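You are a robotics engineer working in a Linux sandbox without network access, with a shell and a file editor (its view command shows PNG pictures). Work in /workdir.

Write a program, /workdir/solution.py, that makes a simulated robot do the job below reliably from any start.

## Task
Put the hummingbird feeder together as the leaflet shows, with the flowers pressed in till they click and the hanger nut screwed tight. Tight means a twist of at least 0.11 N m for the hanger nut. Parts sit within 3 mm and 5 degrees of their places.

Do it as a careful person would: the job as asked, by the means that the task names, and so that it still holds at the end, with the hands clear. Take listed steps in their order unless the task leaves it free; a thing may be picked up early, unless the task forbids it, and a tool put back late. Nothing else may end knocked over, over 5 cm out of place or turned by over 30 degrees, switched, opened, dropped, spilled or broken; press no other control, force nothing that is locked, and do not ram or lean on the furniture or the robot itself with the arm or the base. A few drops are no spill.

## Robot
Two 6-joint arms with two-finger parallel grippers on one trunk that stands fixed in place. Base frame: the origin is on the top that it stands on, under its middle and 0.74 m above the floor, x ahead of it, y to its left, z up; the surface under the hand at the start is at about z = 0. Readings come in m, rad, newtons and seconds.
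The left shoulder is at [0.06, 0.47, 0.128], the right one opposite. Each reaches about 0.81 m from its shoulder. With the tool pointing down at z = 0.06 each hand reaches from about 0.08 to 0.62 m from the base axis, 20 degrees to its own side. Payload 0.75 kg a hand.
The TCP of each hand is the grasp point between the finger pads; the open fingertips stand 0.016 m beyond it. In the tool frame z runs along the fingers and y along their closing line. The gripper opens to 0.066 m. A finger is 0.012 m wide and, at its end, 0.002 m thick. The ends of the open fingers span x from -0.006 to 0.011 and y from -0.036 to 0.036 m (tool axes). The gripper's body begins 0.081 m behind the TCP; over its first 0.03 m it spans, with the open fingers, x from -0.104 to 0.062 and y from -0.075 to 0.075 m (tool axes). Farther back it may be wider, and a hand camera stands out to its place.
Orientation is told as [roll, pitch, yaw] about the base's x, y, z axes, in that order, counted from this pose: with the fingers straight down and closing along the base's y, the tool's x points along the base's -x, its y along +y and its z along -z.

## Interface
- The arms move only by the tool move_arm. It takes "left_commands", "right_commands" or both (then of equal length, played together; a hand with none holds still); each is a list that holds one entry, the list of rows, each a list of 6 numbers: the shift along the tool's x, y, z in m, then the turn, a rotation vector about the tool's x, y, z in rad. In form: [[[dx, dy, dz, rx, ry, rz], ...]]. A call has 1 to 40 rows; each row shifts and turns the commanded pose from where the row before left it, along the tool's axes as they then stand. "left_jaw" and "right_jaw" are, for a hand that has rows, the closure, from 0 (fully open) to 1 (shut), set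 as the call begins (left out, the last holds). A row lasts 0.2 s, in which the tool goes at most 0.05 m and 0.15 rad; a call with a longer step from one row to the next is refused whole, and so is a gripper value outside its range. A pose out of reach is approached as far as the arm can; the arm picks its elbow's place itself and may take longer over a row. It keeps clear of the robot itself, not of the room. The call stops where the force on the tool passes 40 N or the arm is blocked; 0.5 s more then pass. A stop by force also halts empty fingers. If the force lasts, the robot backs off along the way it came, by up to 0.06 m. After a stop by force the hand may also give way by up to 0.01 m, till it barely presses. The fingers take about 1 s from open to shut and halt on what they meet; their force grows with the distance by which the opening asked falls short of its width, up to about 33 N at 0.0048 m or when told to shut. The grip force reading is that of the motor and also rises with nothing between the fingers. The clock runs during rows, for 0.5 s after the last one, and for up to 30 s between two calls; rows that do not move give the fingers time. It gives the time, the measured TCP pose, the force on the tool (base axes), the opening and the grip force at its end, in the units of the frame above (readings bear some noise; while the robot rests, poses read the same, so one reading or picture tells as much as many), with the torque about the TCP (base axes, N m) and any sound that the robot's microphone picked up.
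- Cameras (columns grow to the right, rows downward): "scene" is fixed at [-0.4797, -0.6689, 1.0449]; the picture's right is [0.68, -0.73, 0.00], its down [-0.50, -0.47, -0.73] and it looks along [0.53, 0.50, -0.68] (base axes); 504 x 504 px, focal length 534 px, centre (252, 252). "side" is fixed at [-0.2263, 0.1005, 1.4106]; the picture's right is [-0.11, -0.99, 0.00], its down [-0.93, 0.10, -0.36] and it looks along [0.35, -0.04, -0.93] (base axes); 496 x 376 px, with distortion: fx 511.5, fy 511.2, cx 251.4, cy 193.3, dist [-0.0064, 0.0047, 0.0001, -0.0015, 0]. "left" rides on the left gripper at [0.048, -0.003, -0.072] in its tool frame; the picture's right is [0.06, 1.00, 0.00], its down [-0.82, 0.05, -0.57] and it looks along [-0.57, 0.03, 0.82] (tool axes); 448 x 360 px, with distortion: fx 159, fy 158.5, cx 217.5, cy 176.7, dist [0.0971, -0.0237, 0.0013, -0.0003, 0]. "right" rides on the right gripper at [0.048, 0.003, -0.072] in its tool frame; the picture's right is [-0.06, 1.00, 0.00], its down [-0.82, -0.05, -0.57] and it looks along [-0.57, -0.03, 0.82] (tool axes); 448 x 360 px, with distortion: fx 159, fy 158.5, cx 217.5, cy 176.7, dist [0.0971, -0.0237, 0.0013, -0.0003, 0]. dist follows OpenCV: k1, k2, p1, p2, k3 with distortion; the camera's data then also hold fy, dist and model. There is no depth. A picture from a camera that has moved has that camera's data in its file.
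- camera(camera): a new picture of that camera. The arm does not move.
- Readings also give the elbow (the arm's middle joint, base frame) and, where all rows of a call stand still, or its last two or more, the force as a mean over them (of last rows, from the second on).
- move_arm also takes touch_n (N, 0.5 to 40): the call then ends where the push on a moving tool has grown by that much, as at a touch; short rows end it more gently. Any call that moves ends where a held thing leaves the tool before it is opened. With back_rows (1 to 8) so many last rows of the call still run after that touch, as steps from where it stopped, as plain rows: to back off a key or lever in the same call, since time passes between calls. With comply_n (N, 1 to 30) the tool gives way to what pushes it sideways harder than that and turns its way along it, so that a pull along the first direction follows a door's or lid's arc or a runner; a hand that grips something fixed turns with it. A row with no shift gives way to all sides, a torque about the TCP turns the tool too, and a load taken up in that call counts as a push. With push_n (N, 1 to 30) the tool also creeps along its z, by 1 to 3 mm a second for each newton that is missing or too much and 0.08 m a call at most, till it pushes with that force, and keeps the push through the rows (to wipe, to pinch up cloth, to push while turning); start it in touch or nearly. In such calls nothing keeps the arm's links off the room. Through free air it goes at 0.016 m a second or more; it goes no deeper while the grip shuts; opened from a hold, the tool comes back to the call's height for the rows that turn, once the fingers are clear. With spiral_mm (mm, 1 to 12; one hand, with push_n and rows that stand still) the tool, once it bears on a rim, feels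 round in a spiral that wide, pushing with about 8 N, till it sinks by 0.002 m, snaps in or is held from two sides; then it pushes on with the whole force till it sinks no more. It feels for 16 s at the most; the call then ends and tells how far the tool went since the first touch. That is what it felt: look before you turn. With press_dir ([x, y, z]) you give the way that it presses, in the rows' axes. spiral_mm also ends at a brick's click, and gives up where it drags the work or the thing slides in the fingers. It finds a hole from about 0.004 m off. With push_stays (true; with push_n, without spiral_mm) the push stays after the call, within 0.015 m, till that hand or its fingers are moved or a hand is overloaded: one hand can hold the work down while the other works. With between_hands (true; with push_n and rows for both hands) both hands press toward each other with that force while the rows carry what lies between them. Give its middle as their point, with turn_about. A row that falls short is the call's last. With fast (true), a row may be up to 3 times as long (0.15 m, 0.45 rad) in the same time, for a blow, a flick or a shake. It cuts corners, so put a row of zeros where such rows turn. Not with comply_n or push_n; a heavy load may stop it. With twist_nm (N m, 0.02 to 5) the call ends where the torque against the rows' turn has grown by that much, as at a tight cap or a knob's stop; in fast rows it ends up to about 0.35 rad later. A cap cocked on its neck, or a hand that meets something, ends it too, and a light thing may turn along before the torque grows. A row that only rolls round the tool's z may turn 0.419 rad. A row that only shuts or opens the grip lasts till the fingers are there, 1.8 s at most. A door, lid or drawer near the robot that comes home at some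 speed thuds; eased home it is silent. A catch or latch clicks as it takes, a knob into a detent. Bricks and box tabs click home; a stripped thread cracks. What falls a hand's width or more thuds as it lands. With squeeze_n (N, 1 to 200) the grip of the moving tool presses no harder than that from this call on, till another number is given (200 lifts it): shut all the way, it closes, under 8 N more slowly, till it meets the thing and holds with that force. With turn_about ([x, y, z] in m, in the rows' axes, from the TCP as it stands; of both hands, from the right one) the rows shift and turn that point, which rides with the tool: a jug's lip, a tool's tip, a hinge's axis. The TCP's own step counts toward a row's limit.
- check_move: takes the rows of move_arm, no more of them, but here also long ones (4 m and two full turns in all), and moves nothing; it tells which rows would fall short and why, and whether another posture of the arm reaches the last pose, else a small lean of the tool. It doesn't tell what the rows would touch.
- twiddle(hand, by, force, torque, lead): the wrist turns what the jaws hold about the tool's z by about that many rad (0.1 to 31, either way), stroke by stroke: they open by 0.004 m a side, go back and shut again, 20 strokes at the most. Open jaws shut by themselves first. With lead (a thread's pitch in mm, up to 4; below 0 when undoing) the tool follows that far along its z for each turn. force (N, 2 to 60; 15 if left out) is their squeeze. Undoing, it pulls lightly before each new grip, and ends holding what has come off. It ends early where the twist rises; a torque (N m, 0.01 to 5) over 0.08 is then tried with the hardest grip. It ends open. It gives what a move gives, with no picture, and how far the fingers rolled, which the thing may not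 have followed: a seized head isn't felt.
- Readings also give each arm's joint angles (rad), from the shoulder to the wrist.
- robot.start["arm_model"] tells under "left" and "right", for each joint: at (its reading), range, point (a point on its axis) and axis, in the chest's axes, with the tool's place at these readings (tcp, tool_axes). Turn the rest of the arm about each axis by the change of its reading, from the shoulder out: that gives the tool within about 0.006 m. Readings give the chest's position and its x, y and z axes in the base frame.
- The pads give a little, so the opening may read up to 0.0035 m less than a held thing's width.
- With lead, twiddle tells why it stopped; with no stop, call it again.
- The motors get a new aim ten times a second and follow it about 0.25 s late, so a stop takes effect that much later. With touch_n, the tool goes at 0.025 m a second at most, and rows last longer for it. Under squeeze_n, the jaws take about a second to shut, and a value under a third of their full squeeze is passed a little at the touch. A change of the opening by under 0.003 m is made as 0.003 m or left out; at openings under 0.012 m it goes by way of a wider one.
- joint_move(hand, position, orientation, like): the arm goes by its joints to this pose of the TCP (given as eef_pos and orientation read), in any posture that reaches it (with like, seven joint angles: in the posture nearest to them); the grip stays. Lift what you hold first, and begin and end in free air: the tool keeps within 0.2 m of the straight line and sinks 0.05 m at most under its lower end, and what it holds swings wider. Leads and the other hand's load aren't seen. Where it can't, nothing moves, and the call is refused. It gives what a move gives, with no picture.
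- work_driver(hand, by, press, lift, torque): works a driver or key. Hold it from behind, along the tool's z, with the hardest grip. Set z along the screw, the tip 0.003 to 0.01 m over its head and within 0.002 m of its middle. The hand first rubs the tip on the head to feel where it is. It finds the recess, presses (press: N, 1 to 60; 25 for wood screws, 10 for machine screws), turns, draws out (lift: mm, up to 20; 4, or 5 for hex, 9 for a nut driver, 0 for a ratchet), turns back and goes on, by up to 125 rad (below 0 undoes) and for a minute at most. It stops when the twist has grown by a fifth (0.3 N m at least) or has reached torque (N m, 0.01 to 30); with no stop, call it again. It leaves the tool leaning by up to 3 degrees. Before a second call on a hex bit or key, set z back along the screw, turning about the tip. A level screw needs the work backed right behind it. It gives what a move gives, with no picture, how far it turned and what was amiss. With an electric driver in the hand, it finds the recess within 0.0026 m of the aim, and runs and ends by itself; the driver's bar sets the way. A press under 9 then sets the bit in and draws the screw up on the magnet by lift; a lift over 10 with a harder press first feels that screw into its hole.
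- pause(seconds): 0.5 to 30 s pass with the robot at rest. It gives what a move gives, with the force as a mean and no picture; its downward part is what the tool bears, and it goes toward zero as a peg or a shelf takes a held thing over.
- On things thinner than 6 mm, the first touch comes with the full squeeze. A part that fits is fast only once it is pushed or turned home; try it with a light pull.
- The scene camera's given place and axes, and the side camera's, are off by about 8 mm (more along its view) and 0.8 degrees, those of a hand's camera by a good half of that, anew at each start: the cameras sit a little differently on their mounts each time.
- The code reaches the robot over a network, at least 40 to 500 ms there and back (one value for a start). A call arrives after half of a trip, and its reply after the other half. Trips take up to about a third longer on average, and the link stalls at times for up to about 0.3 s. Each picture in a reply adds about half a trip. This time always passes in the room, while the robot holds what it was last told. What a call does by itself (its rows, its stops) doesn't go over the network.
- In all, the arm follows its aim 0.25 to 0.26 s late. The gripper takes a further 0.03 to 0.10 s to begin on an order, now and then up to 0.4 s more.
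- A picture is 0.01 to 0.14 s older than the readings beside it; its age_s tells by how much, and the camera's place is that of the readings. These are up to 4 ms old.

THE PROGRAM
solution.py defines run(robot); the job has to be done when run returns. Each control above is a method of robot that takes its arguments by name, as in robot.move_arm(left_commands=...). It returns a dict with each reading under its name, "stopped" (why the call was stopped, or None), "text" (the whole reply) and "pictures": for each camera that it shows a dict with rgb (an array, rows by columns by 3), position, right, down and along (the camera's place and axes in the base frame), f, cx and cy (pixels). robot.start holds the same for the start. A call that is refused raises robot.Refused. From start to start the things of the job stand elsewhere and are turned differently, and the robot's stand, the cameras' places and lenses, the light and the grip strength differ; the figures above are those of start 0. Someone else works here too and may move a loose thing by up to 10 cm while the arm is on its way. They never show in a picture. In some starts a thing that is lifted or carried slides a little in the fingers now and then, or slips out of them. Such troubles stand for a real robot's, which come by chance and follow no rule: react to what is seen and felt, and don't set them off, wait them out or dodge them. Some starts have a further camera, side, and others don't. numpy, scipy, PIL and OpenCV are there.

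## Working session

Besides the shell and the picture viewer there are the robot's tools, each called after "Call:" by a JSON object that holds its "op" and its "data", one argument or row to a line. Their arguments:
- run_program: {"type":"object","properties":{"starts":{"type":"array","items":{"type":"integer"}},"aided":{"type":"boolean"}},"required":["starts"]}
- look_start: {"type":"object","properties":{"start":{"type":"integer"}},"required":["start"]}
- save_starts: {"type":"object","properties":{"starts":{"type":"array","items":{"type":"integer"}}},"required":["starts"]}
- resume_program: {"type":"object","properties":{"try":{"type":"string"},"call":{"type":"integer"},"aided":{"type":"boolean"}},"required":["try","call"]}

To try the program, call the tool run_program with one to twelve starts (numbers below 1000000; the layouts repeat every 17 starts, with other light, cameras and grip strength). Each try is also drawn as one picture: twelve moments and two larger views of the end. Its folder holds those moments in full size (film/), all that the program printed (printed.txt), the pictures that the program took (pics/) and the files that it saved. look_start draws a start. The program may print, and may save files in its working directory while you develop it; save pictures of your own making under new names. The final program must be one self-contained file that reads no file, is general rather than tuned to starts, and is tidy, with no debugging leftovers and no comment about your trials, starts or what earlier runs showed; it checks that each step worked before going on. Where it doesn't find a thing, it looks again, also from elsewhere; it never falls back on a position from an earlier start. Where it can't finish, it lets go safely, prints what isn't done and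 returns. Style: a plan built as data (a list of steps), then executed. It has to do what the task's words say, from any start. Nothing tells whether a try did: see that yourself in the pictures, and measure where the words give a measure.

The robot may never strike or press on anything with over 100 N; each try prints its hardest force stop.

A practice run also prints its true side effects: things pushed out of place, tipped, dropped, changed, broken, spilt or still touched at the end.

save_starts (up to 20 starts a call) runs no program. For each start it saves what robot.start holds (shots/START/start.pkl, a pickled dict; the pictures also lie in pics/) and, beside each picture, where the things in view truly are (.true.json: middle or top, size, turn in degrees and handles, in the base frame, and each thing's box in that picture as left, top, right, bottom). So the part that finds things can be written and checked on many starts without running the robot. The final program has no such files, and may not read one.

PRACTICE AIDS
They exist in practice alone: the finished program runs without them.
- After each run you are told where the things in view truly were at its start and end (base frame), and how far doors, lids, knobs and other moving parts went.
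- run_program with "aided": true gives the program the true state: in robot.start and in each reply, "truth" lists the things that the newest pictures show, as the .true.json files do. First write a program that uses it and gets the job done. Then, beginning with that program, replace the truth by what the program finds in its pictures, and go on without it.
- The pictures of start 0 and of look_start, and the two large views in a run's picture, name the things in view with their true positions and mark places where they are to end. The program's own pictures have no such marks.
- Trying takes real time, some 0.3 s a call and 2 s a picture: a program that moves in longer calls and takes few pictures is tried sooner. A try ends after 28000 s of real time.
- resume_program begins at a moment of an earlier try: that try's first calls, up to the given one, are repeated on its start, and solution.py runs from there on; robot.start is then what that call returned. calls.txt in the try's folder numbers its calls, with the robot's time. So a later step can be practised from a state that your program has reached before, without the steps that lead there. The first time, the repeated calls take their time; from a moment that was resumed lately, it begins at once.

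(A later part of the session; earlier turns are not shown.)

```bash
cd /workdir/dev; cat src/60_space.py src/75_survey.py src/31_shapes.py
```

```text
# ---------------------------------------------------------------- free space

TIP_Z, FULL_OPENING = 0.016, 0.066
FINGER_ENDS = np.array([[-0.002, 0, TIP_Z], [0.010, 0, TIP_Z]])
HUB, FAR = np.array([-0.02, 0, -0.075]), 0.06
PARKED = np.array([-0.25, -0.75, 1.9, 0.0, 1.5, 0.0])


def block(xs, ys, zs, radius):
    return np.array([(*at, radius) for at in product(xs, ys, zs)]) * MM


BODY = np.concatenate([
    block([-17, 17], np.linspace(-60, 60, 7), [-98], 19), block([44], [-14, 14], [-88, -108], 19),
    block([-45, -68, -88], [-8, 8], [-110, -125], 19), block([0], [0], [-130, -160, -195], 40)])


def finger_balls(opening):
    """Balls (x, y, z, radius) in the tool's frame that fill the wedge-shaped fingers."""
    balls = []
    for z in (14.5, 10, 5, -1, -8, -16, -25, -36, -48, -61, -73):
        back = 16 - z
        r = 1 + 0.17 * back
        balls += [(x, side * (opening / 2 / MM + r), z, r) for side in (-1, 1)
                  for x in np.linspace(-4 - 0.2 * back + r, 10.5 + 0.26 * back - r, 3)]
    return np.array(balls) * MM


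def link_balls(points):
    """Balls along the upper arm and the forearm, in the base frame."""
    share = np.linspace(0, 1, 9)[:, None]
    shoulder, elbow, wrist = (points[..., k:k + 1, :] for k in (1, 2, 3))
    return np.concatenate([shoulder + share * (elbow - shoulder), elbow + share * (wrist - elbow)], -2), np.repeat([0.06, 0.04], 9)


def filling(shape):
    """Small balls that fill a part."""
    step = 0.011
    X = np.array(list(product(*[np.arange(-7, 8) * step] * 2, np.arange(0.004, shape.height, step))))
    X = np.r_[X[shape.distance(X) < 0.004], shape.hull[::2]]
    return np.c_[X, np.maximum(-shape.distance(X), 0) - np.maximum(shape.distance(X), 0)]


class Fixture:
    """A box or a wedge that stands on the table and is to be left alone; its front leans back by the given angle."""

    def __init__(self, T, depth, width, height, lean=0.0):
        self.T, self.half, self.lean = T, np.array([depth, width, height]) / 2, lean

    def distance(self, P):
        X = apply(inv(self.T), P)
        out = np.abs(X - self.half * UP) - self.half
        front = X[..., 2] * np.sin(self.lean) - (X[..., 0] + self.half[0]) * np.cos(self.lean)
        return np.maximum(np.linalg.norm(np.maximum(out, 0), axis=-1) + np.minimum(out.max(-1), 0), front)

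    def outline(self):
        X = np.array(list(product(*[np.linspace(-1, 1, 5)] * 2, [0, 1, 2]))) * self.half
        return apply(self.T, np.c_[np.maximum(X[:, 0], X[:, 2] * np.tan(self.lean) - self.half[0]), X[:, 1:]])


class Space:
    """What one arm has to keep clear of."""

    def __init__(self, world, rig, without=(), parked=False):
        self.rig, self.fixtures = rig, list(world.fixtures.values())
        self.bases = [r.shoulder for r in world.rigs.values()]
        self.things = [(t.shape, t.world()) for t in world.known() if not t.rides(rig) and t not in without]
        other = next(r for r in world.rigs.values() if r is not rig)
        points, _, T = other.chain(PARKED * mirror(other.hand) if parked else other.q)
        hand = np.r_[BODY, finger_balls(other.opening)]
        links, radii = link_balls(points)
        self.other = np.c_[np.r_[links, apply(T, hand[:, :3])], np.r_[radii, hand[:, 3]] + 0.012]

    def gap(self, P, table=True):
        """Distance of points from the nearest obstacle, up to FAR; the table and the cover's plate may be left out."""
        flat = P.reshape(-1, 3)
        gap = np.minimum(flat[:, 2] if table else 1.0, np.minimum(0.76 - flat[:, 0], FAR + 0.06))
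        for centre, radius, top in [(np.zeros(3), 0.06, 0.2)] + [(base, 0.105, 0.03) for base in self.bases]:
            gap = np.minimum(gap, np.maximum(np.hypot(*(flat - centre).T[:2]) - radius, flat[:, 2] - top))
        for fixture in self.fixtures:
            gap = np.minimum(gap, fixture.distance(flat))
        for shape, T in self.things:
            near = np.nonzero(((flat - apply(T, shape.middle)) ** 2).sum(1) < (shape.size + GRID_REACH) ** 2)[0]
            X = apply(inv(T), flat[near])
            over_plate = (X[:, 2] > PLATE - 0.002) & (shape is SHAPES['cover'] and T[2, 2] > 0 and not table)
            gap[near] = np.minimum(gap[near], np.where(over_plate, COLLAR.distance(X), shape.distance(X)))
        low, high = self.other[:, :3].min(0) - 0.13, self.other[:, :3].max(0) + 0.13
        near = np.nonzero(((flat > low) & (flat < high)).all(1))[0]
        if len(near):
            gap[near] = np.minimum(gap[near], (cdist(flat[near], self.other[:, :3]) - self.other[:, 3]).min(1))
        return gap.reshape(P.shape[:-1])

    def room(self, T, balls, table=True):
        """The least gap around some balls that ride on these poses."""
        return np.minimum((self.gap(apply(T, balls[:, :3]), table) - balls[:, 3]).min(-1), FAR)

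    def arm_room(self, q):
        """The least gap around the arm and the gripper's body, also to the arm's upper part and to the robot's posts."""
        points, _, T = self.rig.chain(q)
        links, radii = link_balls(points)
        own = np.linalg.norm(apply(T, np.r_[BODY[::3, :3], [[0, 0, 0]]])[..., None, :] - links[..., None, :7, :], axis=-1) - 0.075
        hub = apply(linkage(self.rig.shoulder, q)[2], HUB)
        posts = [np.linalg.norm(hub - np.r_[foot, 0] - UP * np.minimum(hub[..., 2:], top), axis=-1) - apart
                 for foot, top, apart in ((self.rig.shoulder[:2], 0.06, 0.188), ([-0.02, 0], 0.18, 0.122))]
        return np.minimum.reduce([self.room(T, BODY), (self.gap(links[..., 6:, :]) - radii[6:]).min(-1), own.min((-1, -2)), *posts])

    def clearance(self, q, balls):
        """The least gap at these joint angles; balls are the fingers and the load."""
        return np.minimum(self.arm_room(q), self.room(self.rig.chain(q)[2], balls))


def in_range(q, margin=0.0):
    return ((q > JOINT_LOW + margin) & (q < JOINT_HIGH - margin)).all(-1)


def between(a, b, step):
    return np.linspace(a, b, int(np.abs((b - a) * JOINT_LEVERS).sum() / step) + 2)


def find_route(space, start, goal, balls):
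    """Joint angles to pass through from start to goal: a shortest path whose legs are checked only when tried."""
    ends = np.array([start, goal])
    margin = min(0.022, space.clearance(ends, balls).min() - 0.002)
    rng = np.random.default_rng(0)
    for scatter, count in ((0, 0), (0.25, 60), (0.7, 250)):
        tools = space.rig.chain(between(start, goal, 0.25))[2]
        raised = [space.rig.joints_for(shifted(tools, UP * lift - np.r_[(pos(tools[0]) - space.rig.shoulder)[:2], 0] * back))
                  for lift in (0.04, 0.09, 0.16, 0.24) for back in (0, 0.25)]
        nodes = np.concatenate(raised)
        nodes[:, [3, 5]] = np.tile(between(start, goal, 0.25)[:, [3, 5]], (len(raised), 1))
        nodes = np.r_[nodes, nodes[rng.integers(len(nodes), size=count)] + rng.normal(0, scatter, (count, 6))]
        nodes = nodes[in_range(nodes)]
        nodes = np.r_[ends, nodes[space.clearance(nodes, balls) > 0.028]] if len(nodes) else ends
        cost, checked = cdist(nodes * JOINT_LEVERS, nodes * JOINT_LEVERS) + 0.03, set()
        for _ in range(250):
            length, before = dijkstra(cost, indices=1, return_predecessors=True)
            if np.isinf(length[0]):
                break
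            path = [0]
            while path[-1] != 1:
                path.append(before[path[-1]])
            for a, b in zip(path, path[1:]):
                if (a, b) not in checked:
                    leg = between(nodes[a], nodes[b], 0.02)
                    from_ends = cdist(leg * JOINT_LEVERS, ends * JOINT_LEVERS).min(1)
                    if (space.clearance(leg, balls) < np.minimum(margin + 0.12 * from_ends, 0.024)).any():
                        cost[a, b] = cost[b, a] = np.inf
                        break
                    checked.add((a, b))
            else:
                return nodes[path]
    return None


# ---------------------------------------------------------------- looking round

# Poses of the right hand (x, y, z in m; yaw, pitch, roll in degrees), mirrored for the left.
SURVEY = [(0.30, -0.10, 0.27, 25, 0, 0), (0.24, -0.13, 0.26, 150, 10, 15), (0.17, -0.27, 0.24, 185, 5, -10),
          (0.27, -0.43, 0.24, 95, 20, 25), (0.40, -0.40, 0.25, 15, 0, -20), (0.42, -0.27, 0.27, -60, 25, 20),
          (0.30, -0.22, 0.25, -95, 30, 0), (0.33, -0.24, 0.25, 40, -10, 20)]
CELL = 0.003
RACK, LEAFLET, LEAFLET_LEAN = (0.056, 0.226, 0.022), (0.193, 0.42, 0.265), 23 * DEG


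def survey_joints(rig):
    side = 1 if rig.hand == 'right' else -1
    x, y, z, yaw, pitch, roll = np.array(SURVEY).T
    R = turn(2, side * yaw * DEG) @ turn(0, side * roll * DEG) @ tool_axes(0, pitch * DEG)
    return solve_joints(rig.shoulder, pose(np.c_[x, side * y, z], R))


def level_grid(low, high, step, z=0.0):
    return np.stack(np.meshgrid(*(np.arange(a, b, step) for a, b in zip(low, high)), [z], indexing='ij'), -1)[:, :, 0]


def top_view(world, views, z):
    """The points of a level plane, and how pale they look on the whole where no part stands."""
    P = level_grid(TABLE_LOW, TABLE_HIGH, CELL, z)
    total, weights = np.zeros((2,) + P.shape[:2])
    for camera, picture in views:
        C = apply(inv(camera), P)
        uv = picture.lens.project(C)
        weight = picture.free(uv) / (C * C).sum(-1)
        total, weights = total + weight * sample(np.float32(ramp(picture.pale, 0, 0.2)), uv), weights + weight
    for place, radius in [(t.place(), t.shape.radius + 0.006) for t in world.known()] + [(np.zeros(3), 0.07)]:
        total[np.linalg.norm((P - place)[..., :2], axis=-1) < radius] = 0
    return P, np.float32(total / (weights + 1e-9))


def best_patch(P, pale, size, yaws, open_behind=False):
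    """The pose at which a pale rectangle stands out best from what is round it, and how well it does."""
    offsets, found = level_grid([-0.252] * 2, [0.2535] * 2, CELL), []
    for yaw in yaws:
        X = offsets @ turn(2, yaw)
        beyond = np.abs(X[..., :2]) - np.array(size[:2]) / 2
        out = beyond.max(-1)
        inside, ring = out < 0, (out > 0.004) & (out < 0.022) & ~(open_behind & (X[..., 0] > 0))
        sides, ends = ring & (beyond[..., 1] < 0), ring & (beyond[..., 0] < 0)
        kernel = inside / inside.sum() - 0.75 * sides / sides.sum() - 0.25 * ends / ends.sum()
        score = cv2.filter2D(pale, -1, np.float32(kernel), borderType=cv2.BORDER_CONSTANT)
        found.append((score.max(), pose(P.reshape(-1, 3)[score.argmax()] * [1, 1, 0], turn(2, yaw))))
    return max(found, key=lambda item: item[0])


def find_fixtures(world, views):
    """Finds the leaflet by its foot and the rack by its top."""
    score, T = best_patch(*top_view(world, views, 0.0), (0.03, LEAFLET[1]), np.arange(-40, 41, 1.5) * DEG, open_behind=True)
    if score > 0.15:
        world.fixtures['leaflet'] = Fixture(T @ pose([LEAFLET[0] / 2 - 0.015, 0, 0]), *LEAFLET, LEAFLET_LEAN)
    P, pale = top_view(world, views, RACK[2])
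    pale[(np.abs(P[..., 1]) > 0.54) | (P[..., 0] > 0.62) | (P[..., 0] < 0.03)] = 0
    for fixture in world.fixtures.values():
        pale[fixture.distance(P) < 0.03] = 0
    score, T = best_patch(P, pale, RACK, np.arange(-90, 90, 2) * DEG)
    if score > 0.15:
        world.fixtures['rack'] = Fixture(T, *RACK)
AXIS = (0, 0)
NUT_BODY = [(0, 0), (13.8, 0), (13.9, 15.6), (12, 18.5), (0, 18.5)]
SHAPES = {
    'basin': Shape(RED, [
        (AXIS, [(0, 0), (66, 0), (67.4, 2.5), (67.7, 27.2), (64, 27), (64, 4), (7.7, 4), (7.7, 20), (5.5, 23), (0, 23)], RED),
        (AXIS, hoop(89.8, 17.1, 3.1), RED),
        (AXIS, [(0, 23), (2.8, 23), (2.8, 193.6), (2, 194.8), (0, 194.8)], BRASS)],
        bars=[(*a, 17.2, *b, 17.2, 2.9) for a, b in zip(fivefold(71), fivefold(84))], rests=[0], five=True),
    'cover': Shape(RED, [
        (AXIS, [(3.85, 7.3), (58, 7.3), (58, 0), (63, 0), (63, 7.3), (68.7, 7.3), (68.5, 12.5), (28.1, 13), (27.8, 26.6),
                (26.2, 27), (26.2, 13), (3.85, 13)], RED)],
        marks=[(c, 4.25, 13, HOLE, RED) for c in fivefold(48)] + [(AXIS, 3.85, 13, HOLE, RED)], rests=[0, 180], five=True),
    'tube': Shape(CLEAR, [(AXIS, [(22, 0), (24.7, 0), (25.1, 85.2), (22, 85.2)], CLEAR)], rests=[0, 90]),
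    'stopper': Shape(WHITE, [(AXIS, [(3.65, 0), (21.5, 0), (21.5, 7.5), (27, 7.5), (27.05, 17), (3.65, 17)], WHITE)],
                     marks=[(AXIS, 3.65, 17, HOLE, WHITE)], rests=[0, 180]),
    'shade': Shape(GREEN, [
        (AXIS, [(3.65, 7), (12, 7), (12, 15), (75.1, 0.6), (75.1, 3.1), (45, 13.6), (13.6, 21.5), (13.7, 41.1), (3.65, 41.1)],
         GREEN)],
        marks=[(AXIS, 3.65, 41.1, HOLE, GREEN)], rests=[0]),
    'moat': Shape(BLUE, [
        (AXIS, [(3.65, 0), (21.2, 0), (21.9, 19.3), (19, 19.3), (19, 3), (7.4, 3), (7.7, 22.1), (3.65, 22.1)], BLUE)],
        marks=[(AXIS, 3.65, 22.1, HOLE, BLUE)], rests=[0, 90, 180]),
    'flower': Shape(YELLOW, [(c, [(0, 16.4), (5.65, 16.4), (5.78, 24.6), (0, 24.6)], YELLOW) for c in fivefold(8)] + [
        (AXIS, [(0, 0), (2.5, 0), (3.6, 1.8), (3.6, 11.8), (8, 11.8), (8.1, 16.6), (5, 24.5), (0, 24.5)], YELLOW)],
        marks=[(AXIS, 4.7, 25, OUTLINE, WHITE)], rests=[0, 60, 180, 90], five=True),
    'nut': Shape(BRASS, [(AXIS, NUT_BODY, BRASS)], loose=[(0, 18), (7, 20), (10, 27), (7, 35), (0, 37)], rests=[90, 0]),
}
# Off the table the nut mirrors what is round it, so that only its edges tell.
SHINY_NUT = Shape(MIRROR, [(AXIS, NUT_BODY, MIRROR)], marks=[(AXIS, *rim, OUTLINE, MIRROR) for rim in NUT_BODY[2:4]],
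                  loose=[(0, 21), (5, 24), (5, 31), (0, 34)])
PLATE = 0.013
COLLAR = Shape(RED, [(AXIS, [(26.2, 0), (28.6, 0), (28.6, 27), (26.2, 27)], RED)])
```

```bash
cd /workdir/dev; cat src/10_geometry.py src/20_kinematics.py; cat exp/dbg.py exp/full.py; cat sn.py t43.py t44.py; ls snaps | tail -30; ls /workdir
```

```text
# ---------------------------------------------------------------- geometry

MM, DEG = 1e-3, np.pi / 180
UP = np.array([0.0, 0.0, 1.0])
COMPASS = np.array([[1.0, 0, 0], [0, 1, 0], [-1, 0, 0], [0, -1, 0]])


def unit(v):
    return v / np.maximum(np.linalg.norm(v, axis=-1, keepdims=True), 1e-12)


def wrap(angle, period=2 * np.pi):
    return (angle + period / 2) % period - period / 2


def heading(angle):
    return np.stack([np.cos(angle), np.sin(angle), np.zeros_like(angle)], -1)


def azimuth(v):
    return np.arctan2(v[..., 1], v[..., 0])


def turn(axis, angle):
    """Rotation(s) about the coordinate axis 0, 1 or 2."""
    angle = np.asarray(angle, float)
    i, j = (axis + 1) % 3, (axis + 2) % 3
    R = np.zeros(angle.shape + (3, 3))
    R[..., axis, axis] = 1
    R[..., i, i] = R[..., j, j] = np.cos(angle)
    R[..., j, i] = np.sin(angle)
    R[..., i, j] = -R[..., j, i]
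    return R


def exp_rot(vector):
    return Rotation.from_rotvec(vector).as_matrix()


def log_rot(R):
    return Rotation.from_matrix(R).as_rotvec()


def swing(a, b):
    """The shortest rotation that takes direction a to direction b."""
    axis = np.cross(a, b)
    if np.linalg.norm(axis) < 1e-9:
        axis = np.cross(a, [0.6, 0.8, 0.0]) * 1e-9
    return exp_rot(unit(axis) * np.arctan2(np.linalg.norm(axis), a @ b))


def angle_between(a, b):
    return np.arccos(np.clip((unit(a) * unit(b)).sum(-1), -1, 1))


def pose(p=(0, 0, 0), R=np.eye(3)):
    p, R = np.asarray(p, float), np.asarray(R, float)
    T = np.zeros(np.broadcast_shapes(p.shape[:-1], R.shape[:-2]) + (4, 4))
    T[..., :3, :3], T[..., :3, 3], T[..., 3, 3] = R, p, 1
    return T


def pos(T):
    return T[..., :3, 3]


def rot(T):
    return T[..., :3, :3]


def axis_of(T):
    return T[..., :3, 2]


def inv(T):
    R = np.swapaxes(rot(T), -1, -2)
    return pose(-(R @ pos(T)[..., None])[..., 0], R)


def apply(T, points):
    return points @ np.swapaxes(rot(T), -1, -2) + (pos(T)[..., None, :] if np.ndim(points) > 1 else pos(T))


def shifted(T, by):
    return pose(pos(T) + by, rot(T))


def twists(axes, point=None):
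    """Columns (velocity at the origin, spin) for shifts along the axes, or turns about them through a point."""
    axes = np.atleast_2d(axes)
    if point is None:
        return np.c_[axes, np.zeros_like(axes)].T
    return np.c_[np.cross(point, axes), axes].T


def nudged(T, by):
    """A pose shifted by the first three numbers and turned about its own origin by the last three."""
    return pose(pos(T) + by[:3], exp_rot(by[3:]) @ rot(T))


def nudges(frame, point):
    """Twists for shifts along a frame's axes and turns about them through a point."""
    return np.c_[twists(rot(frame).T), twists(rot(frame).T, point)]


def spread(shift, spin, axes=np.eye(3)):
    """Covariance of a nudge, from its deviations along and about the given axes."""
    both = np.kron(np.eye(2), axes)
    return both @ np.diag(np.r_[np.broadcast_to(shift, 3), np.broadcast_to(spin, 3)] ** 2) @ both.T


def pivoted(covariance, lever):
    """Covariance of a nudge whose turns are about a point that lies back from the origin by a lever."""
    A = np.eye(6)
    A[:3, 3:] = np.cross(np.eye(3), lever).T
    return A @ covariance @ A.T


def facing(z):
    """Some axes whose z is the given direction."""
    return swing(UP, unit(z))


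# ---------------------------------------------------------------- arm kinematics

HANDS = ('left', 'right')
UPPER_ARM, FOREARM, HAND_LENGTH = np.array([0.05955, 0.0, 0.3]), 0.3, 0.1997
LINK_TO_TOOL = np.array([[0.0, 0, 1], [0, 1, 0], [-1, 0, 0]])
TOOL_DOWN = np.diag([-1.0, 1, -1])
JOINT_LOW = np.array([-2.6, -1.6, 0.42, -2.85, 0.2, -2.88])
JOINT_HIGH = np.array([2.6, 1.15, 2.85, 2.85, 2.1, 2.88])
JOINT_LEVERS = np.array([0.5, 0.5, 0.4, 0.2, 0.22, 0.11])


def linkage(shoulder, q):
    """Points on the six joint axes, the axes, and the tool's pose, for joint angles q."""
    q = np.moveaxis(q, -1, 0)
    waist = turn(2, q[0])
    elbow = shoulder + waist @ turn(1, q[1]) @ UPPER_ARM
    fore = waist @ turn(1, q[1] + q[2] - np.pi / 2)
    wrist = elbow + fore[..., 0] * FOREARM
    rolled = fore @ turn(0, q[3])
    R = rolled @ turn(1, q[4]) @ turn(0, q[5]) @ LINK_TO_TOOL
    base = np.broadcast_to(shoulder, elbow.shape)
    points = np.stack([base, base, elbow, wrist, wrist, wrist], -2)
    axes = np.stack([waist[..., 2], waist[..., 1], waist[..., 1], fore[..., 0], rolled[..., 1], R[..., 2]], -2)
    return points, axes, pose(wrist + R[..., 2] * HAND_LENGTH, R)


def solve_joints(shoulder, T, like=None):
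    """Joint angles for tool poses (elbow up); out of reach gives a stretched elbow."""
    w = pos(T) - axis_of(T) * HAND_LENGTH - shoulder
    upper, lean = np.linalg.norm(UPPER_ARM), np.arctan2(UPPER_ARM[0], UPPER_ARM[2])
    bend = np.arccos(np.clip(((w * w).sum(-1) - upper ** 2 - FOREARM ** 2) / (2 * upper * FOREARM), -1, 1))
    q0, q2 = azimuth(w), bend + lean
    q1 = (np.arctan2(np.hypot(w[..., 0], w[..., 1]), w[..., 2]) - lean
          - np.arctan2(FOREARM * np.sin(bend), upper + FOREARM * np.cos(bend)))
    M = np.swapaxes(turn(2, q0) @ turn(1, q1 + q2 - np.pi / 2), -1, -2) @ rot(T) @ LINK_TO_TOOL.T
    q = np.stack([q0, q1, q2, np.arctan2(M[..., 1, 0], -M[..., 2, 0]), np.arccos(np.clip(M[..., 0, 0], -1, 1)),
                  np.arctan2(M[..., 0, 1], M[..., 0, 2])], -1)
    if like is None:
        return q
    one, other = (wrap(v - like) for v in (q, q * [1, 1, 1, 1, -1, 1] + [0, 0, 0, np.pi, 0, np.pi]))
    return like + np.where((np.abs(one).sum(-1) <= np.abs(other).sum(-1))[..., None], one, other)


def tool_axes(yaw, pitch):
    """Fingers down and closing level; the camera looks towards yaw, and a positive pitch brings it on top."""
    return turn(2, yaw) @ turn(1, pitch) @ TOOL_DOWN


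def read_tool(reply, hand):
    return pose(reply[hand + '_eef_pos'], Rotation.from_euler('xyz', reply[hand + '_orientation']).as_matrix() @ TOOL_DOWN)


def mirror(hand):
    """Signs between the joint angles used here and those that the robot tells."""
    return np.ones(6) if hand == 'right' else np.array([-1, 1, 1, -1, 1, -1])


def read_joints(reply, hand):
    return np.delete(reply[hand + '_joint angles'], 2) * mirror(hand)


def mm(v): return np.round(np.asarray(v) * 1e3, 1)
DETAIL = None
def note(*a):
    global DETAIL
    if DETAIL is None: DETAIL = open('detail.txt', 'w') if type(ROBOT.robot).__name__ != 'Replay' else __import__('sys').stdout
    DETAIL.write('#%d ' % ROBOT.n + ' '.join(str(x) for x in a) + '\n'); DETAIL.flush()
def tell(t):
    T = t.local
    if T is None: return t.kind + ' unknown'
    return '%s@%s p%s tilt %.1f az %.0f spin %.1f sup %s' % (t.kind, getattr(t.holder, 'kind', getattr(t.holder, 'hand', 'table')), mm(pos(T)), tilt_of(t.world()) / DEG, azimuth(axis_of(t.world())) / DEG,
        wrap(azimuth(T[:3, 0]), FIFTH) / DEG, t.match and '%.2f/%.2f' % (t.match.support, t.match.view))
def true_of(t):
    c = [o for o in ROBOT.truth or [] if NAME.get(o['name']) == t.kind]
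    if not c or not t.known: return ''
    p = apply(t.world(), UP * t.shape.height / 2); o = min(c, key=lambda o: np.linalg.norm(p - o['centre']))
    return 'TRUE %s foot %s tilt %s' % (mm(o['centre']).astype(int).tolist(), o['foot_top_z'][0], o['tilt'])
def wrap_method(cls, name, after):
    f = getattr(cls, name)
    def g(s, *a, **k):
        r = f(s, *a, **k); after(s, r, *a, **k); return r
    setattr(cls, name, g)
def after_look(a, pic):
    R = a.robot
    if R.file: cv2.imwrite('v%04d_%s.jpg' % (R.n, a.hand), draw(a.world, a.rig, pic)[..., ::-1])
    note('look', a.hand, 'w%.1f' % (a.rig.opening * 1e3), ' '.join('%s%.2f' % (t.kind[:2], t.match.support) for t in a.world.things if t.match), 'MISS', ','.join(t.kind[:2] + '?' * (not t.known) for t in a.world.things if t.misses or not t.known), tell(a.load) + ' ' + true_of(a.load) if a.load else '')
wrap_method(Arm, 'look', after_look)
wrap_method(Job, 'approach', lambda j, r, t, seat: note('APPROACH', tell(t), true_of(t), r[0].hand, 'pitch %.0f' % (np.arctan2(r[1][2, 0], -r[1][2, 2]) / DEG), 'final', getattr(r[2], 'final', r[2]), 'q', r[0].q.round(2)))
wrap_method(Job, 'leave', lambda j, r, arm, t, *a: note('LEFT', tell(t), true_of(t)))
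wrap_method(Job, 'put_down', lambda j, r, arm, t, *a: note('PUT', tell(t), true_of(t)))
wrap_method(Job, 'look_round', lambda j, r: note('SURVEY', compare(j.world, ROBOT.start.get('truth') or []), [t.kind for t in j.world.things if not t.sure], {k: mm(pos(f.T)) for k, f in j.world.fixtures.items()}))
PLAN[0].do = Job.look_round
wrap_method(Job, 'peck', lambda j, r, arm, t, offset, depth: note('  PECK', t.kind, 'aim', mm(offset), 'got', mm(j.over_seat(t)), r, 'F', arm.reading('force')))
wrap_method(Job, 'move_feeder', lambda j, r, shift: note('MOVED FEEDER', mm(shift.by), '%.0f' % (shift.spin / DEG), tell(j.world['basin']), true_of(j.world['basin'])))
wrap_method(Job, 'study', lambda j, r, t: note('STUDY', r, tell(t), true_of(t)))
wrap_method(Arm, 'press', lambda a, r, force, point, about=None: note('  press %s' % force, r, mm(apply(a.tool, point)), 'F', a.reading('force')))
_stroke = Job.stroke
def stroke(J, arm, nut, twists):
    n = len(twists)
    try: return _stroke(J, arm, nut, twists)
    finally: note('STROKE', ' '.join('%d' % (1e3 * v) for v in twists[n:]), tell(nut), true_of(nut), [o['yaw'] for o in ROBOT.truth or [] if 'basin' in o['name']])
Job.stroke = stroke
_attempt = attempt
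def attempt(action, *arguments):
    def act(*a):
        try: action(*a)
        except Setback as e: note('SETBACK', e, [f.name for f in traceback.extract_tb(e.__traceback__)][1:]); print('#%d' % ROBOT.n, end=' '); raise
    return _attempt(act, *arguments)
_carry_out = carry_out
def carry_out(job, step):
    t0, c0 = time.time(), time.process_time(); r = _carry_out(job, step)
    note('STEP', step.name, r, 't', ROBOT.last.get('time'), 'real %.0f cpu %.0f' % (time.time() - t0, time.process_time() - c0))
    if ROBOT.file: open('cp_%02d.bin' % PLAN.index(step), 'wb').write(freeze(job))
    global JOB; JOB = job
    return r
_run = run
def run(robot):
    global ROBOT
    ROBOT = Recorder(robot); _run(ROBOT); after_run()
def after_run(): pass
def resumed(robot):
    global ROBOT
    ROBOT = robot = Recorder(robot); J = thaw(BLOB, robot)
    return robot, J, J.world

"""Perception test bed: worlds as they stood before each look of a run, under the present source."""
import glob,pickle,functools
from replay import read_log
G={'__name__':'sol'}
exec(compile(''.join(open(f).read()+'\n' for f in sorted(glob.glob('/workdir/dev/src/*.py')))+open('/workdir/dev/rec.py').read()+open('/workdir/dev/viz.py').read()+open('/workdir/dev/exp/dbg.py').read().split('def wrap_method')[0],'sol','exec'),G)
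globals().update({k:v for k,v in G.items() if not k.startswith('__')})
@functools.lru_cache(1)
def run_data(run):
    L=[x for x in read_log(run) if not isinstance(x[2],str)]
    S={}
    with open('/workdir/runs/%s/snaps.pkl'%run,'rb') as f:
        while True:
            try: S.update(pickle.load(f))
            except EOFError: break
    return L,S
def upgrade(W):
    W.__dict__.setdefault('hints',{k:[] for k in SHAPES})
    for t in W.things:
        for k,v in Thing(t.kind,0).__dict__.items(): t.__dict__.setdefault(k,v)
    for r in W.rigs.values():
        for k,v in (('shunned',[]),): r.__dict__.setdefault(k,list(v))
    return W
def snap(run,n):
    L,S=run_data(run); hand,blob=S[n]; W=upgrade(thaw(blob,None).world)
    return W,W.rigs[hand],L[n][2]['pictures'][hand],L[n][2].get('truth') or []
def calls(run): return sorted(run_data(run)[1])
def truth_at(run,n): return run_data(run)[0][n][2].get('truth') or []
def runs(pat='0*'): return sorted(p.split('/')[3] for p in glob.glob('/workdir/runs/%s/snaps.pkl'%pat))
def sheet(ims,cols,path='/tmp/a.png'):
    ims=list(ims); ims+=[np.zeros_like(ims[0])]*(-len(ims)%cols)
    cv2.imwrite(path,np.vstack([np.hstack(ims[k:k+cols]) for k in range(0,len(ims),cols)])[...,::-1])
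def crop(im,uv,r,k,text=''):
    x,y=np.int32(np.array(uv)*k); im=np.pad(im,((r,r),(r,r),(0,0)))[max(y,0):max(y,0)+2*r,max(x,0):max(x,0)+2*r].copy()
    im=np.pad(im,((0,2*r-im.shape[0]),(0,2*r-im.shape[1]),(0,0)))
    cv2.putText(im,text,(2,12),0,.42,(255,255,255),1,cv2.LINE_AA); return im
import re,glob,sys,numpy as np,collections
R=collections.defaultdict(list)
for f in sorted(glob.glob('/workdir/runs/%s*/detail.txt'%sys.argv[1])):
    for l in open(f):
        m=re.match(r'#(\d+)\s+PECK (\w+) aim \[(.*?)\] got \[(.*?)\] (\w+) F \[(.*?)\]',l)
        if m: R[m[2],m[5]].append((f.split('/')[3][9:],int(m[1]),np.array(m[3].split(),float),np.array(m[4].split(),float),np.array(m[6].split(','),float)))
for k in sorted(R):
    v=R[k]; lat=[np.linalg.norm((x[3]-x[2])[:2]) for x in v]
    print(k,len(v),'lat med %.1f p90 %.1f'%(np.median(lat),np.percentile(lat,90)),'Fz',np.round(np.percentile([x[4][2] for x in v],[0,10,50,90,100]),1))
    if k[1]=='False': print('    ',' '.join('%s#%d:z%.1f/F%.1f'%(x[0],x[1],x[3][2],x[4][2]) for x in v))
from sn import *
from aims import aims
np.set_printoptions(precision=3,suppress=True,linewidth=220)
J=thaw(open('snaps/030_start6_484.bin','rb').read(),None); W=J.world; arm=J.arms['right']; t=W['nut']
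print(free_spots(W,t,5)); s=spare_seat(W,t); tools=s.frames@inv(t.local)
print('roll',np.abs(tools[:,2,1]).round(2)[::15],'pitch',(np.arctan2(tools[:,2,0],-tools[:,2,2])/DEG)[::15])
print(np.isfinite(s.rate(Space(W,arm.rig,[t]),'nut',tools,margin=.3)).reshape(-1,15).sum(1))
for n,h,a0,a,q0,q,k,F,tt in aims('030_start6'):
    if 479<=n<=482: print(n,k,a0,a,q0,q)
L=read_log('030_start6'); L=[x for x in L if not isinstance(x[2],str)]
a0=[x for x in aims('030_start6') if x[0]==481][0][2]; T=linkage(arm.rig.shoulder,a0)[2]; q=a0; sp=Space(W,arm.rig)
for row in np.array(L[481][1]['right_commands'][0])[:12]:
    T=T@pose(row[:3],exp_rot(row[3:])); q=solve_joints(arm.rig.shoulder,T,q); P=linkage(arm.rig.shoulder,q)[0]
    print(q,pos(T),'hub',apply(T,HUB),'wrist',P[3],'room %.3f'%sp.arm_room(q[None])[0], 'axes x',T[:3,0],'z',T[:3,2])
print(L[481][2]['text'][:600])
030_start24_476.bin
030_start32_408.bin
030_start32_527.bin
030_start6_484.bin
dev
pics
runs
shots
solution.py
start0
```

```bash
cd /workdir/dev; cat src/30_shapes_core.py src/45_match.py
```

```text
class Shape:
    """A part as a union of solids of revolution about its z, with round marks and straight bars; sizes are in mm."""

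    def __init__(self, colour, solids, marks=(), bars=(), loose=(), rests=(), five=False):
        self.colour, self.five = colour, five
        faces, corners = [], []
        for centre, profile, hue in solids:
            profile = np.array(profile, float) * MM
            first = len(faces)
            for k, a in enumerate(profile):
                faces.append((*np.multiply(centre, MM), *a, *profile[(k + 1) % len(profile)], hue))
                corners.append((first + (k - 1) % len(profile), first + k))
        faces, self.corners = np.array(faces), np.array(corners)
        self.centre, self.a, self.b, self.hue = faces[:, :2], faces[:, 2:4], faces[:, 4:6], faces[:, 6].astype(int)
        self.length = np.linalg.norm(self.b - self.a, axis=1)
        self.run = unit(self.b - self.a)
        self.normal = self.run[:, ::-1] * [1, -1]
        self.marks, self.bars = marks, np.array(bars, float).reshape(-1, 7) * MM
        self.loose = np.array(loose, float).reshape(-1, 2) * MM
        self.rests = [turn(1, tilt * DEG) @ turn(2, FIFTH / 2 * (tilt > 0)) for tilt in rests]
        swept = [np.array(profile, float) * MM + np.outer([r > 0 for r, _ in profile], [np.linalg.norm(centre) * MM, 0])
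                 for centre, profile, _ in solids] + [self.loose] * (len(loose) > 0)
        self.radius, self.height = np.concatenate(swept).max(0)
        self.middle = UP * min(self.height / 2, 0.045)
        around = heading(np.arange(20) * np.pi / 10)
        rims = [np.r_[c, z] + r * around for c, (r, z) in zip(self.centre, self.a)]
        self.hull = np.concatenate(rims + [UP * z + r * around for r, z in self.loose])
        self.size = np.linalg.norm(self.hull - self.middle, axis=1).max()
        inside = np.zeros((int((self.height + 2 * GRID_REACH) / GRID), int((self.radius + GRID_REACH) / GRID)), np.uint8)
        for profile in swept:
            cv2.fillPoly(inside, [np.int32(np.round((profile + [0, GRID_REACH]) / GRID))], 1)
        self.field = GRID * np.subtract(*(cv2.distanceTransform(m, cv2.DIST_L2, 0) for m in (1 - inside, inside)))

    def distance(self, X):
        """Signed distance of points from the part, as if it were spun about its axis."""
        row = np.clip((X[..., 2] + GRID_REACH) / GRID + 0.5, 0, len(self.field) - 1).astype(int)
        column = np.minimum(np.hypot(X[..., 0], X[..., 1]) / GRID + 0.5, self.field.shape[1] - 1).astype(int)
        return self.field[row, column]

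    def resting(self, place, R, floor=0.0):
        """The pose in which the part, turned by R, lies on a level floor with its middle over a place."""
        return pose(np.r_[place[:2] - (R @ self.middle)[:2], floor - (self.hull @ R[2]).min()], R)

    def settled(self, R):
        """How the part comes to rest when it is let go on a floor turned by R."""
        rest = min(self.rests[:3], key=lambda rest: abs(np.arccos(rest[2, 2]) - angle_between(R[:, 2], UP)))
        return swing(R[:, 2], turn(2, azimuth(R[:, 2])) @ rest[:, 2]) @ R

    def cast(self, eye, rays):
        """Distance along each unit ray from the eye to the surface (inf for a miss)."""
        o = eye[:2] - self.centre
        nr, nz = self.normal.T
        h, dz = (self.normal * self.a).sum(1) - nz * eye[2], rays[:, 2:]
        A = nr ** 2 * (1 - dz ** 2) - (nz * dz) ** 2
        B = nr ** 2 * (rays[:, :2] @ o.T) + h * nz * dz
        D = B * B - A * (nr ** 2 * (o ** 2).sum(1) - h * h)
        root = np.sqrt(np.maximum(D, 0))
        A = np.where(np.abs(A) < 1e-12, 1e-12, A)
        best = np.full(len(rays), np.inf)
        for t in ((-B - root) / A, (-B + root) / A):
            r = np.hypot(o[:, 0] + t * rays[:, :1], o[:, 1] + t * rays[:, 1:2]) - self.a[:, 0]
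            z = eye[2] + t * dz - self.a[:, 1]
            along = r * self.run[:, 0] + z * self.run[:, 1]
            hit = (t > 0) & (along >= 0) & (along <= self.length) & (np.abs(r * nr + z * nz) < 2e-5)
            best = np.minimum(best, np.where(hit, t, np.inf).min(1))
        return best

    def edges(self, eye, focal):
        """Edge points in view from the eye: place, outward direction, kind, hue and whether they show the spin."""
        pixel = np.linalg.norm(eye - self.middle) / focal
        spacing = max(2 * pixel, self.radius / 22)
        found = []

        def circle(centre, r, z):
            count = int(np.clip(2 * np.pi * r / spacing, 12, 140))
            out = heading(np.arange(count) * 2 * np.pi / count)
            return np.r_[centre, z] + out * r, out

        def add(P, tangent, hint, kind, hue, centre):
            rows = np.empty((len(P), 12))
            rows[:, :3], rows[:, 3:6], rows[:, 6:9], rows[:, 9], rows[:, 10:] = P, tangent, hint, kind, (hue, np.any(centre))
            found.append(rows)

        for i, j in self.corners:
            (r, z), n, m = self.a[j], self.normal[i], self.normal[j]
            if r == 0 or n[0] * m[1] - n[1] * m[0] <= 0:
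                continue
            P, out = circle(self.centre[j], r, z)
            back = unit(eye - P)
            front = [(out * back).sum(1) * v[0] + back[:, 2] * v[1] for v in (n, m)]
            contour = (front[0] > 0) != (front[1] > 0)
            keep = contour | ((np.minimum(*front) > 0.25) & (n @ m < 0.3))
            add(P[keep], out[keep][:, [1, 0, 2]] * [-1, 1, 0], out[keep] * (n + m)[0] + UP * (n + m)[1],
                np.where(contour, STEP, CREASE)[keep], self.hue[j], self.centre[j])
        for j in np.nonzero((self.normal[:, 0] > 0.05) & (self.length > 2 * pixel))[0]:
            o, (nr, nz) = eye[:2] - self.centre[j], self.normal[j]
            cosine = (nr * self.a[j, 0] - nz * (eye[2] - self.a[j, 1])) / (nr * np.linalg.norm(o) + 1e-9)
            count = int(self.length[j] / spacing) + 1
            rz = self.a[j] + np.outer((np.arange(count) + 0.5) / count, self.b[j] - self.a[j])
            for sign in (-1, 1) if abs(cosine) < 1 else ():
                out = heading(azimuth(o) + sign * np.arccos(cosine))
                add(np.r_[self.centre[j], 0] + rz[:, :1] * out + rz[:, 1:] * UP, self.run[j, 0] * out + self.run[j, 1] * UP,
                    nr * out + nz * UP, STEP, self.hue[j], self.centre[j])
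        for centre, r, z, kind, hue in self.marks:
            P, out = circle(np.multiply(centre, MM), r * MM, z * MM)
            if unit(eye - P.mean(0))[2] > 0.3 and r * MM > 1.2 * pixel:
                add(P, out[:, [1, 0, 2]] * [-1, 1, 0], out, kind, hue, centre)
        for bar in self.bars:
            P = np.linspace(bar[:3], bar[3:6], 4)
            side = unit(np.cross(bar[3:6] - bar[:3], P - eye))
            for sign in (-1, 1):
                add(P + sign * side * bar[6], bar[3:6] - bar[:3], sign * side, STEP, self.colour, True)
        found = np.concatenate(found)
        P, (kind, hue, spun) = found[:, :3], found[:, 9:].T.astype(int)
        side = unit(np.cross(found[:, 3:6], P - eye))
        side *= np.where((side * found[:, 6:9]).sum(1) < 0, -1, 1)[:, None]
        depth = np.linalg.norm(P - eye, axis=1)
        near, far = (self.cast(eye, unit(P + side * (depth * px / focal)[:, None] - eye)) for px in (0.3, 2.0))
        seen = (near > depth - 1.5 * MM) & (far > depth - 3 * MM - 3 * pixel)
        if len(self.loose):
            to_loop = UP * self.loose[:, 1].mean() - eye
            seen &= np.linalg.norm(np.cross(unit(P - eye), to_loop), axis=1) > self.loose[:, 0].max()
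        kind = np.where((kind == STEP) & np.isinf(far), OUTLINE, kind)
        return P[seen], side[seen], kind[seen], hue[seen], spun[seen] > 0


def hoop(radius, z, thickness):
    """Profile of a round wire bent to a ring."""
    steps = (np.arange(12) + 0.5) * np.pi / 6
    return np.c_[radius + 1.02 * thickness * np.cos(steps), z + 1.02 * thickness * np.sin(steps)]


def fivefold(radius):
    return [radius * heading(k * FIFTH)[:2] for k in range(5)]


class Match:
    """A shape fitted to a picture's edges, from a guess of its pose in the camera's frame and that guess's covariance.

    `x` is the nudge of the guess that fits best; `H` and `g` are the picture's evidence on it in information form.
    `support` is the share of the outline that was found, `view` the share that could be seen at all.
    """

    def __init__(self, picture, shape, guess, prior, others=()):
        self.picture, self.shape, self.guess, self.prior, self.others = picture, shape, guess, prior, others
        self.x, self.H, self.g = np.zeros(6), np.zeros((6, 6)), np.zeros(6)
        self.support = self.spin_support = self.view = self.count = 0
        self.pixel = np.linalg.norm(apply(guess, shape.middle)) / picture.lens.focal[0]

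    @property
    def pose(self):
        return nudged(self.guess, self.x)

    def lay_out(self):
        """Picks the edge points that the camera should see; false if they are too few."""
        T, lens = self.pose, self.picture.lens
        X, side, kind, hue, spun = self.shape.edges(pos(inv(T)), lens.focal[0])
        telling = kind <= HOLE
        if telling.sum() < 6:
            return False
        C = apply(T, X)
        keep = self.picture.free(lens.project(C))
        depth = np.linalg.norm(C, axis=1)
        beside = unit(C + side @ rot(T).T * (1.5 * depth / lens.focal[0])[:, None])
        for other, at in self.others:
            near = keep & (np.linalg.norm(np.cross(beside, apply(at, other.middle)), axis=1) < other.size)
            if near.any():
                hit = other.cast(pos(inv(at)), beside[near] @ rot(at))
                keep[near] = hit > depth[near] - 3 * MM - 3 * self.pixel
                alike = np.isfinite(hit) & ((other.colour == self.shape.colour) | (self.shape.colour == CLEAR))
                kind[near] = np.where(alike & (kind[near] == OUTLINE), STEP, kind[near])
        self.view = keep[telling].mean()
        self.points, self.side, self.kind, self.hue, self.spun = (v[keep] for v in (X, side, kind, hue, spun))
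        self.count = (self.kind <= HOLE).sum()
        return self.count >= 8

    def linearise(self):
        T, lens = self.pose, self.picture.lens
        C, side = apply(T, self.points), self.side @ rot(T).T
        slopes = lens.slopes(C)
        normal = unit((slopes @ np.cross(side, C)[..., None])[:, ::-1, 0] * [1, -1])
        pull = (normal[:, None] @ slopes)[:, 0]
        sign = np.sign((pull * side).sum(1))[:, None]
        self.uv, self.normal = lens.project(C), normal * sign
        self.J = np.c_[pull, np.cross(C - pos(T), pull)] * sign

    def slide(self):
        """Finds the shape's colour by sliding its outline about; gives what is left of the covariance."""
        centre = apply(self.pose, self.shape.middle)
        slope = self.picture.lens.slopes(centre)
        J = np.c_[slope, np.cross(centre - pos(self.pose), slope)]
        S = J @ self.prior @ J.T + np.eye(2)
        reach = min(3.2 * np.sqrt(np.linalg.eigvalsh(S)[1]), 70)
        pick = np.nonzero((self.kind == OUTLINE) & (self.hue == self.shape.colour) & (self.hue != MIRROR))[0]
        if reach < 5 or len(pick) < 8:
            return self.prior
        pick = pick[::len(pick) // 70 + 1]
        step = max(reach / 24, 1)
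        shifts = np.dstack(np.meshgrid(*[np.arange(-reach, reach, step)] * 2)).reshape(-1, 2)
        unlikely = (shifts @ np.linalg.inv(S) * shifts).sum(1)
        shifts, unlikely = shifts[unlikely < 11], unlikely[unlikely < 11]
        colour = cv2.GaussianBlur(self.picture.maps[self.shape.colour], (0, 0), 0.5 * step + 0.3)
        at, across = self.uv[pick] + shifts[:, None], self.normal[pick] * (1 + 0.5 * step)
        score = ((sample(colour, at - across) - sample(colour, at + across)) * self.picture.free(at)).mean(1)
        gain = self.prior @ J.T @ np.linalg.inv(S)
        self.x = gain @ shifts[np.argmax(score - 0.008 * unlikely)]
        return self.prior - gain @ J @ self.prior

    def measure(self, reach):
        self.linearise()
        self.offset, self.clear = self.picture.find_edges(self.uv, self.normal, self.kind, self.hue, reach)
        found = (self.clear > 0.25) & (np.abs(self.offset) < np.clip(0.7 * MM / self.pixel, 0.9, 1.5))
        self.support = found[self.kind <= HOLE].mean()
        self.spin_support = found[self.spun].sum() / max(self.spun.sum(), 8)

    def solve(self, reach):
        """One robust step; two further unknowns take up the blur's swelling of outlines and holes."""
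        A = np.c_[self.J, self.kind == OUTLINE, self.kind == HOLE]
        target, rest = self.offset + self.J @ self.x, self.offset
        trust = self.clear * np.where(self.kind <= HOLE, 1, 0.5) * min(1, 60 / len(A)) / 0.4 ** 2
        for scale in (reach, 0.4 * reach, 0.25 * reach):
            weight = trust / (1 + (rest / scale) ** 2)
            H, g = A.T @ (A * weight[:, None]) + np.diag([0] * 6 + [16, 8]), A.T @ (weight * target)
            share = H[:6, 6:] @ np.linalg.inv(H[6:, 6:])
            self.H, self.g = H[:6, :6] - share @ H[6:, :6], g[:6] - share @ g[6:]
            self.x = self.prior @ np.linalg.solve(self.H @ self.prior + np.eye(6), self.g)
            rest = target - A @ np.r_[self.x, np.linalg.solve(H[6:, 6:], g[6:] - H[6:, :6] @ self.x)]

    def fit(self):
        if not self.lay_out():
            return self
        self.linearise()
        left = self.slide()
        reach = int(np.clip(2.5 * np.sqrt((self.J @ left * self.J).sum(1).mean()) + 1, 2, 9))
        for k, now in enumerate([r for r in (9, 6, 4, 3) if r <= reach + 1] + [2, 2]):
            if k % 2 == 0 and self.x.any() and not self.lay_out():
                self.support = 0
                return self
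            self.measure(now)
            self.solve(now)
        self.measure(2)
        return self

    def spin(self):
        """The turn about its own axis at which a fivefold shape's features lie best."""
        def score(angle):
            trial = Match(self.picture, self.shape, self.pose @ pose(R=turn(2, angle)), self.prior, self.others)
            if not trial.lay_out():
                return 0
            trial.measure(4)
            return (trial.clear * np.exp(-(trial.offset / 2.5) ** 2))[trial.spun].sum() / max(trial.spun.sum(), 8)

        return max(np.arange(-FIFTH / 2, FIFTH / 2, FIFTH / (16 if self.shape.radius > 0.03 else 6)), key=score)

    def renumber(self, like):
        """Turns the guess of a fivefold shape by as many fifths as bring it nearest to another pose."""
        fifths = np.round(azimuth((inv(self.guess) @ like)[:3, 0]) / FIFTH)
        self.guess = self.guess @ pose(R=turn(2, fifths * FIFTH))

    def filled(self):
        """How well the fitted shape and its colour cover each other, from 0 to 1."""
        T, lens, shape = self.pose, self.picture.lens, self.shape
        centre = apply(T, shape.middle)
        steps = np.linspace(-1, 1, 22) * min(shape.size, 1.3 * shape.radius if shape.five else 1)
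        rays = unit(centre + np.dstack(np.meshgrid(steps, steps)).reshape(-1, 2) @ facing(centre)[:, :2].T)
        rays = rays[self.picture.free(lens.project(rays))]
        if not len(rays):
            return 0
        colour = sample(self.picture.maps[shape.colour], lens.project(rays)) > 0.25
        body = allowed = np.isfinite(shape.cast(pos(inv(T)), rays @ rot(T)))
        if len(shape.loose):
            loop = apply(T, UP * shape.loose[:, 1].mean())
            allowed = body | (np.linalg.norm(np.cross(rays, loop), axis=1) < shape.loose[:, 0].max() + self.pixel)
        stray = (colour & ~allowed).sum()
        return min(1.0, 1.25 * (colour & body).sum() / max(body.sum() + 1.5 * stray, 1))

    def judged(self):
        return self.support * self.filled() if self.view > 0.45 else 0

    def blur(self):
        """Covariance of what the shape's model leaves open, however sharp the picture."""
        centre = apply(self.pose, self.shape.middle)
        across = 0.1 * MM + 0.1 * self.pixel
        return spread([across, across, across + 0.003 * np.linalg.norm(centre)], 2 * across / self.shape.radius, facing(centre))
```

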